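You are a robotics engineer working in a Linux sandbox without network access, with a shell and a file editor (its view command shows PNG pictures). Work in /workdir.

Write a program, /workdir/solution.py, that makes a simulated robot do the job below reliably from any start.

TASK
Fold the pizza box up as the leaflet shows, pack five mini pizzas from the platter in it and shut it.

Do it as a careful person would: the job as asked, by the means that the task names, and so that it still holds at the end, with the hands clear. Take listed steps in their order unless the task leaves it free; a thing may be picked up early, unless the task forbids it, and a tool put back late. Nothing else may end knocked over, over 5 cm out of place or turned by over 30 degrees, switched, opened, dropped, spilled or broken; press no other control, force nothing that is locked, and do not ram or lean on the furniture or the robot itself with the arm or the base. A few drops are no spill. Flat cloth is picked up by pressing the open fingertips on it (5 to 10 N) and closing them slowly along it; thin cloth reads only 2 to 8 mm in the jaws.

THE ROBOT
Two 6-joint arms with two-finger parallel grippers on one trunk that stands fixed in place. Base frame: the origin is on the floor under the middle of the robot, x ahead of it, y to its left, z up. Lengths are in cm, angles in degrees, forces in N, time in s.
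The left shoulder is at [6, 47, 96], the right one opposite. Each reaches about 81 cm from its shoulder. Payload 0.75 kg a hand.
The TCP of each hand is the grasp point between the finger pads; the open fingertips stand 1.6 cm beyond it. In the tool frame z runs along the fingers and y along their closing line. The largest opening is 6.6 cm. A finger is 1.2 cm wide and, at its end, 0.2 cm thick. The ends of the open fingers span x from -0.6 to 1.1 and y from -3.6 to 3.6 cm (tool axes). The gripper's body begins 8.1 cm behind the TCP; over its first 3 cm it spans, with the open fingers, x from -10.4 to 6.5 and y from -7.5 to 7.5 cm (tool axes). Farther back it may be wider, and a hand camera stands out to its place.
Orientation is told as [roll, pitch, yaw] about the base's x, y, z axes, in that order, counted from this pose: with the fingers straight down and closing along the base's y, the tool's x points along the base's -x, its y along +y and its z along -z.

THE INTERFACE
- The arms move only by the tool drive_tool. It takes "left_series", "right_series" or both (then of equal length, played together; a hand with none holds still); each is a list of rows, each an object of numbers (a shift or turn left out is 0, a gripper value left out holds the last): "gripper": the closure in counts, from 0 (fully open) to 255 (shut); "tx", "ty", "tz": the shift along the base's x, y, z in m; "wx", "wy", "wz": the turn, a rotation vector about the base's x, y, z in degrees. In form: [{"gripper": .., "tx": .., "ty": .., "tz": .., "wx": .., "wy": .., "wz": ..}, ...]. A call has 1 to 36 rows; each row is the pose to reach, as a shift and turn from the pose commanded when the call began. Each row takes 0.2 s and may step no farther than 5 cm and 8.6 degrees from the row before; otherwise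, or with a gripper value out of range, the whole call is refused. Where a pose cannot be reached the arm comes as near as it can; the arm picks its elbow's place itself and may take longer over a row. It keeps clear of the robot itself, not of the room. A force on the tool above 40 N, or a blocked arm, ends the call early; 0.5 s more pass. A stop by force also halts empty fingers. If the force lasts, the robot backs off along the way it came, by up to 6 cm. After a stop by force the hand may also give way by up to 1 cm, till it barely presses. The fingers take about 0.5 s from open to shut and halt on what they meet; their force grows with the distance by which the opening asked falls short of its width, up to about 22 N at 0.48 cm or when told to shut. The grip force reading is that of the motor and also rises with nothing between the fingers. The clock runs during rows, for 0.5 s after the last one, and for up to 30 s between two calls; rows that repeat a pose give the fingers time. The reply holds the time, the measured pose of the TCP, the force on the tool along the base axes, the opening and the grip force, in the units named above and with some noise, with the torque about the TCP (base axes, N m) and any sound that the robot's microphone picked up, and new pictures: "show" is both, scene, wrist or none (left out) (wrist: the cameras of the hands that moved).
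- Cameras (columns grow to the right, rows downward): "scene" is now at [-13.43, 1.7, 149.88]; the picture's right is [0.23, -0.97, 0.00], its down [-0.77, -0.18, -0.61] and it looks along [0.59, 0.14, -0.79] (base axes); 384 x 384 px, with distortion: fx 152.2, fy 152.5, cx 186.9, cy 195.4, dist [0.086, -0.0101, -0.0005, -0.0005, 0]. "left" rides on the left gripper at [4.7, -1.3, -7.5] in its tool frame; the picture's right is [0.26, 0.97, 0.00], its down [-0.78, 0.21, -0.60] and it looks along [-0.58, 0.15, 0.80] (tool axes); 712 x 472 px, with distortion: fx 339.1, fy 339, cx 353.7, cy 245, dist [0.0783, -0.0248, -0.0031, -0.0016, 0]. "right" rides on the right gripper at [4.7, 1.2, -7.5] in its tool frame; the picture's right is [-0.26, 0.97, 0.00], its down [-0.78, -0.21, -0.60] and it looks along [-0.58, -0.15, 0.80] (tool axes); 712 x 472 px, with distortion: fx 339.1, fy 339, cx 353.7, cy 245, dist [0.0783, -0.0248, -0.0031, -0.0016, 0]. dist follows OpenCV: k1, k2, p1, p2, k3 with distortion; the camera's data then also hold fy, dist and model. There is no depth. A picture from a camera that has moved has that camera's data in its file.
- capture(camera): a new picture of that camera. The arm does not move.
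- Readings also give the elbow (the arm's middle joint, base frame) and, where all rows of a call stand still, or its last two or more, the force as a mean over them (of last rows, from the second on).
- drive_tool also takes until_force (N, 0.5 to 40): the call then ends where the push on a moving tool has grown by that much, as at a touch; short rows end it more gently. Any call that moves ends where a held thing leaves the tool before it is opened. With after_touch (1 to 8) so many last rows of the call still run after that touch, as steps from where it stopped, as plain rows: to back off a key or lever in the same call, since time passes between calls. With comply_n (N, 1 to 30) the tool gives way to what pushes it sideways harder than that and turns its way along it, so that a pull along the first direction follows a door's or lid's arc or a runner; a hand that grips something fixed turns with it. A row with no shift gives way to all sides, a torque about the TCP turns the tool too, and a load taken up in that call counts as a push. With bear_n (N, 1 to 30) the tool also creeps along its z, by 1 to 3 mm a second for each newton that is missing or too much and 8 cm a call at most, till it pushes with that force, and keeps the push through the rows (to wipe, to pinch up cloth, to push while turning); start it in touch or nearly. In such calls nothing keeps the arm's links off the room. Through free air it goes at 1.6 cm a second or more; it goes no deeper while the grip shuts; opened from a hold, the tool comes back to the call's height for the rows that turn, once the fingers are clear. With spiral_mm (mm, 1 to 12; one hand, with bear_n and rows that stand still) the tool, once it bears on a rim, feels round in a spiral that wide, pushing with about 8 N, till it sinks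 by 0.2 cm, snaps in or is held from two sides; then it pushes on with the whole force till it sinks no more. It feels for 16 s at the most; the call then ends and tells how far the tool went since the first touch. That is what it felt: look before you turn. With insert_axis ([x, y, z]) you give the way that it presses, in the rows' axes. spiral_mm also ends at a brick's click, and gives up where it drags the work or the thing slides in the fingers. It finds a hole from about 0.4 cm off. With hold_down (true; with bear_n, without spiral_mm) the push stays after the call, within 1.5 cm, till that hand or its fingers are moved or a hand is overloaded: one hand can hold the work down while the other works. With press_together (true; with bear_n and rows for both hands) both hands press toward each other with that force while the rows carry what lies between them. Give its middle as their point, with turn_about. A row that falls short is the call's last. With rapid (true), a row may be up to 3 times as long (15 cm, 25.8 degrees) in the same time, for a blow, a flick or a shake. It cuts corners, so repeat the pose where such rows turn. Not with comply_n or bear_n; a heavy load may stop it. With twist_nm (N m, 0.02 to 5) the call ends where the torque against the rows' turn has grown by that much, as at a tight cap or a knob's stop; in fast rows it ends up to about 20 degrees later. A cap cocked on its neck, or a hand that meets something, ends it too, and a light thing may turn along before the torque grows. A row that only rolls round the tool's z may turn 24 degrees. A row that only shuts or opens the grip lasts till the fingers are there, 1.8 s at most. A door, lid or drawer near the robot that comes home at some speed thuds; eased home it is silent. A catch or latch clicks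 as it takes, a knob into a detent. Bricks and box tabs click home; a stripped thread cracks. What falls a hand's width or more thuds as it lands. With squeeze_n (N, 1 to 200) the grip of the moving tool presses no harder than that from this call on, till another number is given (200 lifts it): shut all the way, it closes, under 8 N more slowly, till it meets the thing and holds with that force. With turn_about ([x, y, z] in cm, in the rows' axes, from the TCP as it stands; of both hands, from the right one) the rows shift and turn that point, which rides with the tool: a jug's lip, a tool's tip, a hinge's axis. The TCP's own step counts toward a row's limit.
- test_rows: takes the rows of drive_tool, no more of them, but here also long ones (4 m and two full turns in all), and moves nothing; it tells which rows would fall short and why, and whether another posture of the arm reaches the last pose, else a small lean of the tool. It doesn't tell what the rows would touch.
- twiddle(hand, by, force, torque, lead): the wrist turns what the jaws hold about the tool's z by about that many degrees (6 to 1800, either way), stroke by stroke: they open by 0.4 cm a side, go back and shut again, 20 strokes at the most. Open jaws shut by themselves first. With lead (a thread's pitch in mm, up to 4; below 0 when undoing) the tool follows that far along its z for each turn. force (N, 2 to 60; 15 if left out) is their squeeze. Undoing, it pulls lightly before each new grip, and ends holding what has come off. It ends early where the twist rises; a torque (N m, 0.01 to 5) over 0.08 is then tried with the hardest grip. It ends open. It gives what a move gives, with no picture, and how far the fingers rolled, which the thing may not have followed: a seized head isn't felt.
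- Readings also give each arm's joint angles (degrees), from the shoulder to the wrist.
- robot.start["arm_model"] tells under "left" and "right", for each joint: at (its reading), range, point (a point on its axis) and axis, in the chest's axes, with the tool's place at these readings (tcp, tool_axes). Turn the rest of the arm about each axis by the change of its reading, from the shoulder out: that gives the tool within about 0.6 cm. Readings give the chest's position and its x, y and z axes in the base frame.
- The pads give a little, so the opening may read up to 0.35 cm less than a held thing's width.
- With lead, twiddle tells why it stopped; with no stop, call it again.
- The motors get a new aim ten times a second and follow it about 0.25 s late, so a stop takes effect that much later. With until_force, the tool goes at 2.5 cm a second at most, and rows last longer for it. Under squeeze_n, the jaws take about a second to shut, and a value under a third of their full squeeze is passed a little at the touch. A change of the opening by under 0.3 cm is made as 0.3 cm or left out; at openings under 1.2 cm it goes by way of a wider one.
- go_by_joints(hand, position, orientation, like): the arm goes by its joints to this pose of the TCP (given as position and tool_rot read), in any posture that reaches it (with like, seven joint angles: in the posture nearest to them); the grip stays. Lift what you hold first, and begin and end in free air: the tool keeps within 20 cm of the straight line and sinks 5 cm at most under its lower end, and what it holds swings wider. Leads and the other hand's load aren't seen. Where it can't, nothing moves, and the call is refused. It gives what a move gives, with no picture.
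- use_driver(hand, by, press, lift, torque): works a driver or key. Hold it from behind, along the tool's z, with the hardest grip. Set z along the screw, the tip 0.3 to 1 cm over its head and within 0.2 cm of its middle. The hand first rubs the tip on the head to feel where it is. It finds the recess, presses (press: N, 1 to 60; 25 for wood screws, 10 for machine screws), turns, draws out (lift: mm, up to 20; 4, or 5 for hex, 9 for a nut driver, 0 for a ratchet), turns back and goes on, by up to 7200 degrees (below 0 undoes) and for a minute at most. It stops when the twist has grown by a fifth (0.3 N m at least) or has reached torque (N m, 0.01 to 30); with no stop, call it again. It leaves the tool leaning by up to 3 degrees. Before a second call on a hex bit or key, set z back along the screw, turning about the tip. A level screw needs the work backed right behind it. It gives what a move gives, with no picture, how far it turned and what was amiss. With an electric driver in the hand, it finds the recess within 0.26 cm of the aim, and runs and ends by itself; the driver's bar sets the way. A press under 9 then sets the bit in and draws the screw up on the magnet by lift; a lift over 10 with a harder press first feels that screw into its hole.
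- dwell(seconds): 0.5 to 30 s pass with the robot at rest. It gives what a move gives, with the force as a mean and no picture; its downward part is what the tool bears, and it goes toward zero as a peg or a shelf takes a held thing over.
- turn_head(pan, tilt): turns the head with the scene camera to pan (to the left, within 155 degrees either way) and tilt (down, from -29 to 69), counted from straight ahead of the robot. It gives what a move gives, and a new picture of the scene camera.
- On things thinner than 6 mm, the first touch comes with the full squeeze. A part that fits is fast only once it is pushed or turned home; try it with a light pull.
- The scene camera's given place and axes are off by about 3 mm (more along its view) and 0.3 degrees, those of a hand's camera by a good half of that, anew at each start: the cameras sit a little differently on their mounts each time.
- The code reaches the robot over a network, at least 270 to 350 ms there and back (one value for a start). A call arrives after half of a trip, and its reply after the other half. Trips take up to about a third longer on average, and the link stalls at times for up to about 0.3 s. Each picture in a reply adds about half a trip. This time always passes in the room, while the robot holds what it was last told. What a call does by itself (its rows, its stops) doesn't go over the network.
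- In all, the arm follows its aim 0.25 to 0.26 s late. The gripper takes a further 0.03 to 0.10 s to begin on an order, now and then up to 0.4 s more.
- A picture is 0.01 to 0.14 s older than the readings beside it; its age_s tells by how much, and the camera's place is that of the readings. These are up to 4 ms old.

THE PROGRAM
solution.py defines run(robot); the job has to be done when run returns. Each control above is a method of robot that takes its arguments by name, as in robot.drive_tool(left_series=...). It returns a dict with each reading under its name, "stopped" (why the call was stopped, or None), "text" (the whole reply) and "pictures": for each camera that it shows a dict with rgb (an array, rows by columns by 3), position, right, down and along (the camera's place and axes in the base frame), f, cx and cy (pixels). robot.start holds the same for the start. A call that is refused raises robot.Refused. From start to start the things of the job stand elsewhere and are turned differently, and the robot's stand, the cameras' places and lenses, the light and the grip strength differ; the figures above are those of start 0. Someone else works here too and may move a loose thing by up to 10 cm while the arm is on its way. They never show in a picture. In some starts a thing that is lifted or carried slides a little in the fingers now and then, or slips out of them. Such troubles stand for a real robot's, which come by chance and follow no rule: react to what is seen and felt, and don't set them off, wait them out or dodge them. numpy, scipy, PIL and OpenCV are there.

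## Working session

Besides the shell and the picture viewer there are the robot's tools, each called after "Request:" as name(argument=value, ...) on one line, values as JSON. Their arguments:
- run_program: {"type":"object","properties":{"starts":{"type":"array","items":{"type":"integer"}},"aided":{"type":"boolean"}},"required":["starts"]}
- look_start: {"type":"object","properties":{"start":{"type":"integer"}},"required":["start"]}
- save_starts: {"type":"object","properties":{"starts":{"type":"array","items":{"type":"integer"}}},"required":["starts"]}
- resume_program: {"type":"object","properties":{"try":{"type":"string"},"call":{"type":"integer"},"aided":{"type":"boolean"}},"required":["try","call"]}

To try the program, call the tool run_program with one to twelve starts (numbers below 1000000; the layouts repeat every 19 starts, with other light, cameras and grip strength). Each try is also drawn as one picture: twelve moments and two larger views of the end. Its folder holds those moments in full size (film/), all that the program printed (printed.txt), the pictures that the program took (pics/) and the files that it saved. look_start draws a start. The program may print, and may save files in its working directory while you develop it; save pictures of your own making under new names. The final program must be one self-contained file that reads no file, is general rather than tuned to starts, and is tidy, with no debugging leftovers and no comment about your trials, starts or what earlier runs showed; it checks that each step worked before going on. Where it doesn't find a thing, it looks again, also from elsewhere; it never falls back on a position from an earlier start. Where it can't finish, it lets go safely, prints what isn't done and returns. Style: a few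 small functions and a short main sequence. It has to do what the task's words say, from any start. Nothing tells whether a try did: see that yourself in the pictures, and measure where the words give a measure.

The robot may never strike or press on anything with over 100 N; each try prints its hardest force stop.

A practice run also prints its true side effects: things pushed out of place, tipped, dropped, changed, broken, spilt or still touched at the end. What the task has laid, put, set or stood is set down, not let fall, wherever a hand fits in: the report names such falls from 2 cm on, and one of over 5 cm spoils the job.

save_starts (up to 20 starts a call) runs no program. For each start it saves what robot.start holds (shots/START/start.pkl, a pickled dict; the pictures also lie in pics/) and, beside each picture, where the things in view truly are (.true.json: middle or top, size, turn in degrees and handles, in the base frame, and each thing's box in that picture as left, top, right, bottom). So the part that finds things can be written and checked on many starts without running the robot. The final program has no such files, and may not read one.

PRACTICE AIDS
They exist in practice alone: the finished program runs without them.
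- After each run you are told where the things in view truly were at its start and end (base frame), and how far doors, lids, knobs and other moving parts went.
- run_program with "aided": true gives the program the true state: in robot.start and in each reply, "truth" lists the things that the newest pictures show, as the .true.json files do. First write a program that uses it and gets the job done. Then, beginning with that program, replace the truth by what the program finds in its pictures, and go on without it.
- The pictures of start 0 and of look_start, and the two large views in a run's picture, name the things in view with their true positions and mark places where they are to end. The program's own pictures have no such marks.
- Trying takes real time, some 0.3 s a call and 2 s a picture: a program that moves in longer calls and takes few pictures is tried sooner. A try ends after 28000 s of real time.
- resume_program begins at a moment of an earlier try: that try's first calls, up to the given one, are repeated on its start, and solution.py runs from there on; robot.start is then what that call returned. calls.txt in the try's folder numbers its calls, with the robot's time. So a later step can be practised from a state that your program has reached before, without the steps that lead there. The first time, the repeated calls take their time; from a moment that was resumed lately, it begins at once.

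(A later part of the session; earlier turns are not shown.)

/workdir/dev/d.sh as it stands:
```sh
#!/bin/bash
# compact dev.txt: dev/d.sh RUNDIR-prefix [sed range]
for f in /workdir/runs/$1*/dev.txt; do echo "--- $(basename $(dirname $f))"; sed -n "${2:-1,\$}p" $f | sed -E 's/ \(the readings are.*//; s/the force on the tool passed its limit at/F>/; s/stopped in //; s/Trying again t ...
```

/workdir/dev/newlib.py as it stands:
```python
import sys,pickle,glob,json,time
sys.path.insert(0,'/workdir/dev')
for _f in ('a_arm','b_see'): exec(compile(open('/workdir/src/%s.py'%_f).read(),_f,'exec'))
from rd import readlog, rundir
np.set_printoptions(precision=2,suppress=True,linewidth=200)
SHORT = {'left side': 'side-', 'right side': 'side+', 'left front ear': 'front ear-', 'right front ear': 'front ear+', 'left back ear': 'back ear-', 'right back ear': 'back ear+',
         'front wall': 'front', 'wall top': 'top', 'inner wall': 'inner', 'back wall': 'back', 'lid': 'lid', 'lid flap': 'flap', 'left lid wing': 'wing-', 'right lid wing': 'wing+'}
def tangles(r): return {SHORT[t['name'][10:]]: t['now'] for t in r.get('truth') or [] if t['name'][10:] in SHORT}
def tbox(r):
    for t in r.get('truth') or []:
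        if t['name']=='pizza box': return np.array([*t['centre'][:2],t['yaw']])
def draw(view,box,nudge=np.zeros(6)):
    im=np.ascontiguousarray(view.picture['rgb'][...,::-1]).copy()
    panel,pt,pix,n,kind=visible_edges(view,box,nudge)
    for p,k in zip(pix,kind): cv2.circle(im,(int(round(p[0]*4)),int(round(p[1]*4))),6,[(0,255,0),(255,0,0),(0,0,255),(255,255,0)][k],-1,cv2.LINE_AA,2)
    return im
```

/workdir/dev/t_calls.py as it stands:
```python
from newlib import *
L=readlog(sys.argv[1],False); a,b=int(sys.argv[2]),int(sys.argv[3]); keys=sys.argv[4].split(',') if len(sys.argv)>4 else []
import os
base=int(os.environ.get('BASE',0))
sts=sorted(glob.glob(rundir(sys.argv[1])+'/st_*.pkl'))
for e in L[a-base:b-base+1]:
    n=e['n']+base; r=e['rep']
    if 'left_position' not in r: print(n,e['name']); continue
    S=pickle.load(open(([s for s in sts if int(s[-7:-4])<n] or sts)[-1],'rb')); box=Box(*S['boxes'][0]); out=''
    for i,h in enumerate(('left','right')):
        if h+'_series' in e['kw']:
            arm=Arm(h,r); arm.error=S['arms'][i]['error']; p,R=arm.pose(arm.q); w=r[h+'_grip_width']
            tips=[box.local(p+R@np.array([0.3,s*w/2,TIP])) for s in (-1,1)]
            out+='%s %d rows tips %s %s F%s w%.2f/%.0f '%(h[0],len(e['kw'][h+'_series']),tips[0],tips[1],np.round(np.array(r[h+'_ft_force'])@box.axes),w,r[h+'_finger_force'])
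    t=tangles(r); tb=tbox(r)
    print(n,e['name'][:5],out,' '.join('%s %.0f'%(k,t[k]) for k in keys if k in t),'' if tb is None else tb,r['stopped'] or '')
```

View /workdir/tmp/o.png

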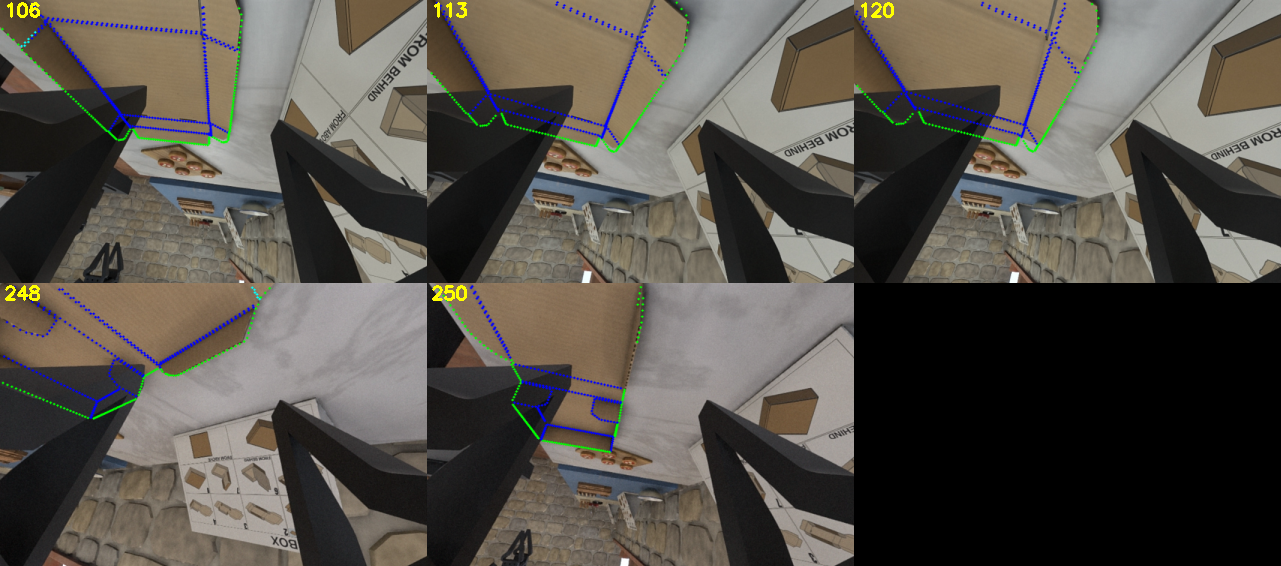

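```bash
cd /workdir; dev/d.sh 060_start37 | sed -n '/== shut/,$p' | cut -c1-200 | head -4; cd dev; BASE=0 python3 t_calls.py 060_start37 408 431 "back,lid,flap" | cut -c1-150; cd ..; dev/d.sh 060_start25 | sed -n '/== shut/,$p' | cut -c1-200 | head -3;  cd dev; BASE=0 python3 t_calls.py 060_start25 441 452 "back,lid,flap" | cut -c1-150
```

```text
== shut at #407
#416 once (41.7 -.1 1) .20 -.30 -.7 [100 .51][65 .39][65 .20] | top 80/88 inner 99/91 back 86/? lid 70/66 flap 54/45 wing- 95/90
  #425 row 13 (right hand): the held thing left the tool; the commanded pose is now the measured one
#433 once (42.5 .1 6) .07 -.17 -1.0 [74 .63][120 .78][75 .42] | top 80/88 inner 99/91 back 49/? lid 55/53 flap 86/-4 wing- 95/90
408 drive r 12 rows tips [ 0.11 -9.7  12.02] [ 0.11 -9.7  12.02] F[ 1. -1.  3.] w0.00/18  flap 45 [41.5  0.2  2. ] 
409 drive r 10 rows tips [ 0.15 -9.74  5.46] [ 0.15 -9.74  5.46] F[-1. -3. 12.] w0.00/18  flap 45 [41.5  0.2  2. ] 
410 drive l 21 rows tips [ 0.04 37.28  9.7 ] [ 0.04 37.28  9.7 ] F[1. 0. 2.] w0.00/21  lid -2 flap 45 [41.5  0.2  2. ] 
411 drive l 36 rows tips [-0.11 13.83 21.59] [-0.11 13.83 21.59] F[-4.  4.  0.] w0.00/20  lid 9 flap 45 [41.5  0.2  2. ] 
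412 drive l 11 rows tips [ 0.21  0.52 17.6 ] [ 0.21  0.52 17.6 ] F[-4.  6.  1.] w0.00/20  lid 37 flap 45 [41.5  0.2  2. ] 
413 drive r 9 rows tips [  0.31 -19.49   9.34] [  0.31 -19.49   9.34] F[ 6.  2. -4.] w0.00/18  back 90 lid 38 flap 45 [41.5  0.2  2. ] 
414 drive l 6 rows tips [ 0.33 -4.54 11.8 ] [ 0.33 -4.54 11.8 ] F[-3.  6.  2.] w0.00/20  lid 66 flap 45 [41.5  0.2  2. ] 
415 drive r 12 rows tips [ -5.59 -20.1   13.57] [-10.22 -15.39  13.61] F[ 3.  3. -2.] w6.60/0  lid 66 flap 45 [41.5  0.2  2. ] 
416 drive r 1 rows tips [ -5.6  -20.11  13.58] [-10.24 -15.42  13.6 ] F[ 4.  3. -2.] w6.60/0  lid 66 flap 45 [41.5  0.2  2. ] 
417 drive r 12 rows tips [  0.07 -16.83  16.45] [  0.03 -12.59  19.98] F[-5. -2. -0.] w5.51/0  lid 66 flap 45 [41.5  0.2  2. ] 
418 drive r 12 rows tips [ 0.43 -9.75 10.74] [ 0.43 -5.52 14.27] F[ 0. -2.  4.] w5.51/0  lid 73 flap 50 [41.5  0.2  2. ] 
419 drive l 3 rows tips [-0.27 -1.49 14.59] [-0.27 -1.49 14.59] F[ 6. -6. -3.] w0.00/20  lid 73 flap 50 [41.5  0.2  2. ] 
420 drive l 7 rows tips [ 0.09 15.36 10.08] [ 0.09 15.36 10.08] F[1. 0. 2.] w0.00/20  back 86 lid 73 flap 50 [41.5  0.2  2. ] 
421 drive l 11 rows tips [-0.01 11.06  3.64] [-0.01 11.06  3.64] F[-6.  7.  3.] w0.00/20  back 90 lid 70 flap 52 [41.5  0.2  2. ] 
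422 drive r 36 rows tips [ 0.63 -8.81  5.59] [ 0.67 -4.66  9.15] F[-2. -8. 13.] w5.47/0  back 87 lid 92 flap 4 [41.7  0.3  2. ] 
423 drive r 6 rows tips [ 0.43 -9.59  5.7 ] [ 0.37 -5.44  9.25] F[ 4.  4. -1.] w5.47/0  back 90 lid 88 flap 20 [41.7  0.3  2. ] 
424 drive r 4 rows tips [  0.3  -12.9   10.16] [ 0.29 -8.67 13.69] F[ 5.  4. -3.] w5.51/0  back 90 lid 64 flap 23 [41.7  0.2  2. ] 
425 drive r 13 rows tips [ 0.25 -6.62 12.34] [ 0.25 -6.62 12.34] F[-0. -1.  1.] w0.00/21  back 90 lid 69 flap -6 [42.4  0.3  7. ] stopped in row 13 (r
426 go_by  back 90 lid 69 flap -6 [42.4  0.3  7. ] 
427 go_by  back 90 lid 70 flap -6 [42.4  0.3  7. ] 
428 drive r 9 rows tips [ 0.19 -6.63  5.65] [ 0.19 -6.63  5.65] F[-1. -2. 10.] w0.00/20  back 90 lid 89 flap -8 [42.4  0.3  7. ] 
429 drive r 6 rows tips [ 0.16 -6.55 13.32] [ 0.16 -6.55 13.32] F[ 0.  1. -4.] w0.00/20  back 90 lid 65 flap -6 [42.4  0.3  7. ] 
430 drive l 8 rows tips [-0.07 14.5  12.05] [-0.07 14.5  12.05] F[ 1. -0. -4.] w0.00/20  back 85 lid 71 flap -6 [42.4  0.3  7. ] 
431 drive l 14 rows tips [-11.28  28.95  26.16] [-11.12  35.55  26.18] F[ 3. -3.  0.] w6.60/0  lid 71 flap -6 [42.4  0.3  7. ] 
== shut at #432
#441 once (41.4 -.1 -3) .36 .11 .4 [98 .71][57 .12][62 .09] | top 77/85 back 89/? lid 69/67 wing- 96/90
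#456 once (41.7 .1 -2) .30 .23 -.5 [55 .37][99 .65][67 .48] | top 77/85 back 47/? lid 56/53 flap 86/34 wing- 96/90
441 drive r 1 rows tips [ -4.58 -20.43  13.47] [ -9.62 -16.17  13.49] F[ 4.  5. -2.] w6.60/0  lid 67 flap 51 [41.  -0.2 -3. ] 
442 drive r 11 rows tips [ -0.52 -16.97  16.32] [ -0.54 -12.74  19.84] F[-5. -3.  0.] w5.50/0  lid 67 flap 51 [41.  -0.2 -3. ] 
443 drive r 12 rows tips [ 0.73 -9.75 10.92] [ 0.74 -5.54 14.46] F[-4. -5.  3.] w5.50/0  lid 70 flap 55 [41.  -0.2 -3. ] 
444 drive l 3 rows tips [-0.03 -1.63 14.54] [-0.03 -1.63 14.54] F[ 6. -7. -3.] w0.00/26  lid 70 flap 55 [41.  -0.2 -3. ] 
445 drive l 7 rows tips [-0.1  15.48  9.98] [-0.1  15.48  9.98] F[-0. -1.  2.] w0.00/25  back 88 lid 70 flap 55 [41.  -0.2 -3. ] 
446 drive l 11 rows tips [-0.07 11.13  3.5 ] [-0.07 11.13  3.5 ] F[-8.  7.  2.] w0.00/25  back 89 lid 70 flap 56 [41.  -0.2 -3. ] 
447 drive r 36 rows tips [ 1.19 -8.95  5.87] [ 1.19 -4.81  9.45] F[-2. -9. 13.] w5.47/0  back 87 lid 90 flap 30 [41.3  0.1 -3. ] 
448 drive r 6 rows tips [ 0.82 -9.81  5.5 ] [ 0.78 -5.62  9.06] F[ 4.  5. -2.] w5.50/0  back 90 lid 87 flap 40 [41.3  0.1 -3. ] 
449 drive r 4 rows tips [  0.76 -12.88  10.09] [ 0.72 -8.67 13.63] F[ 4.  3. -4.] w5.50/0  back 90 lid 63 flap 42 [41.3  0.1 -3. ] 
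450 drive r 13 rows tips [ 0.28 -6.47 11.77] [ 0.28 -6.47 11.77] F[-5. -4.  1.] w0.00/26  back 87 lid 73 flap 51 [41.5 -0.1 -2. ] 
451 drive r 9 rows tips [ 0.43 -6.44  5.82] [ 0.43 -6.44  5.82] F[ 0.  0. 10.] w0.00/26  back 90 lid 89 flap 14 [41.5 -0.1 -2. ] 
452 drive r 6 rows tips [ 0.3  -6.45 13.4 ] [ 0.3  -6.45 13.4 ] F[ 1.  0. -5.] w0.00/25  back 90 lid 65 flap 33 [41.5 -0.1 -2. ] 
```

```bash
cd /workdir; for r in 060_start20 060_start29 060_start30 059_start8; do sed -n '/== shut/,$p' runs/$r/dev.txt | cut -c1-160; done; cd dev;  BASE=0 python3 t_calls.py 060_start29 395 410 "back,lid,flap,wing-,wing+" | cut -c1-170
```

```text
== shut at #395
#404 1141s once (41.0 1.2 -1) err 0.12 0.55 -0.3 [115 0.52][70 0.27][75 0.24] | top 68/89 inner 99/90 back 88/? lid 70/67 flap 48/55
#419 1185s once (40.8 0.7 -2) err -0.07 0.56 -0.0 [82 0.73][63 0.08][74 0.63] | top 68/89 inner 99/90 back 90/? lid 95/94
END [40.9  0.1 -2. ] be- 90 top 89 fe- 90 back 88 front 89 inner 90 flap 86 be+ 90 wing- 90 lid 94
== shut at #385
#394 1134s once (41.1 -0.0 -4) err 0.19 -0.32 -1.0 [93 0.39][60 0.18][62 0.11] | top 80/88 inner 99/91 back 88/? lid 70/66 wing- 95/91
#409 1177s once (41.0 -0.2 -5) err 0.05 -0.33 -0.7 [68 0.57][58 0.14][45 0.58] | top 80/88 inner 99/91 back 90/? lid 91/94 wing- 95/91
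END [40.9  0.1 -4. ] top 88 be- 90 front 89 inner 91 flap 86 back 88 be+ 90 wing- 91 side- 90 lid 94 wing+ 96
== shut at #416
#425 1192s once (40.3 -0.2 -7) err -0.13 0.38 0.8 [64 0.48][49 0.22][48 0.28] | top 74/89 inner 99/90 back 87/? lid 70/66
#440 1236s once (40.3 -0.3 -8) err -0.25 0.38 0.3 [63 0.53][59 0.05][32 0.27] | top 74/89 inner 99/90 back 86/? lid 93/93
END [40.5 -0.7 -8. ] top 89 be- 90 front 89 inner 90 flap 87 back 88 be+ 91 wing- 90 side- 89 lid 93 wing+ 96 side+ 89
== shut at #359
#368 1055s once (40.6 0.4 -1) err -0.07 -0.18 0.6 [86 0.61][60 0.50][59 0.32] | inner 99/94 back 88/? lid 70/67 wing- 95/91
#383 1098s once (40.6 -0.2 -2) err -0.13 -0.05 0.6 [88 0.68][57 0.09][42 0.52] | inner 99/94 back 89/? lid 90/93 wing- 95/91
END [40.7 -0.2 -3. ] top 86 be- 90 fe- 90 front 89 back 88 inner 94 flap 86 be+ 90 wing- 91 lid 93 side- 89
395 drive r 12 rows tips [  0.04 -16.96  16.46] [  0.04 -12.76  19.94] F[-5. -3.  0.] w5.45/0  lid 67 flap 53 wing- 91 wing+ 97 [40.9  0.3 -3. ] 
396 drive r 12 rows tips [ 0.3  -9.77 10.93] [ 0.32 -5.58 14.43] F[-4. -4.  3.] w5.46/0  lid 69 flap 57 wing- 91 wing+ 97 [40.9  0.3 -3. ] 
397 drive l 3 rows tips [-0.05 -1.75 14.53] [-0.05 -1.75 14.53] F[ 6. -6. -2.] w0.00/25  lid 69 flap 56 wing- 91 wing+ 97 [40.9  0.3 -3. ] 
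398 drive l 7 rows tips [ 0.03 15.46  9.79] [ 0.03 15.46  9.79] F[ 0. -0.  2.] w0.00/25  back 89 lid 69 flap 56 wing+ 97 [40.9  0.3 -3. ] 
399 drive l 11 rows tips [-0.12 11.15  3.42] [-0.12 11.15  3.42] F[-7.  6.  4.] w0.00/25  back 89 lid 68 flap 58 wing+ 97 [40.9  0.3 -3. ] 
400 drive r 36 rows tips [ 0.62 -8.94  4.95] [ 0.6  -4.77  8.49] F[ 0. -4.  4.] w5.47/1  back 89 lid 84 flap 98 wing+ 97 [41.   0.4 -3. ] 
401 drive r 7 rows tips [ 0.2  -9.66  5.28] [ 0.19 -5.48  8.79] F[ 5.  5. -4.] w5.45/0  back 87 lid 86 flap 90 wing+ 97 [40.9  0.1 -4. ] 
402 drive r 4 rows tips [  0.29 -12.95  10.08] [ 0.3  -8.78 13.59] F[ 4.  4. -4.] w5.45/0  back 87 lid 86 flap 90 wing+ 97 [40.9  0.1 -4. ] 
403 drive r 13 rows tips [ 0.26 -6.57 11.89] [ 0.26 -6.57 11.89] F[-5. -5.  1.] w0.00/24  back 87 lid 86 flap 90 wing+ 97 [40.9  0.1 -4. ] 
404 drive r 9 rows tips [ 0.08 -6.72  5.04] [ 0.08 -6.72  5.04] F[-0.  0.  2.] w0.00/24  back 88 lid 94 flap 86 wing+ 96 [40.9  0.1 -4. ] 
405 drive r 6 rows tips [ 0.18 -6.65 13.25] [ 0.18 -6.65 13.25] F[-0.  0. -4.] w0.00/24  back 88 lid 94 flap 86 wing+ 96 [40.9  0.1 -4. ] 
406 drive l 8 rows tips [-0.01 14.47 12.01] [-0.01 14.47 12.01] F[ 1. -1. -4.] w0.00/26  back 88 lid 94 flap 86 wing+ 96 [40.9  0.1 -4. ] 
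407 drive l 15 rows tips [-13.26  27.92  26.11] [-13.71  34.48  26.11] F[ 5. -3. -0.] w6.58/0  lid 94 flap 86 wing- 91 wing+ 96 [40.9  0.1 -4. ] 
408 drive r 5 rows tips [ -4.62 -18.01  17.75] [ -9.93 -14.11  17.74] F[ 4.  5. -0.] w6.59/0  lid 94 flap 86 wing- 91 wing+ 96 [40.9  0.1 -4. ] 
409 drive r 1 rows tips [ -4.64 -18.07  17.74] [ -9.96 -14.18  17.71] F[ 4.  5. -1.] w6.59/0  lid 94 flap 86 wing- 91 wing+ 96 [40.9  0.1 -4. ] 
410 drive r 11 rows tips [ -8.24 -35.78  26.3 ] [ -8.79 -29.21  26.28] F[-1.  0. -4.] w6.59/0  back 88 flap 86 wing- 91 [40.9  0.1 -4. ] 
```

```bash
cd /workdir; ls; wc -l src/*
```

```text
dev
pics
runs
shots
solution.py
src
start0
tmp
  300 src/a_arm.py
  364 src/b_see.py
  323 src/c_moves.py
  305 src/d_bench.py
  253 src/e_job.py
 1545 total
```

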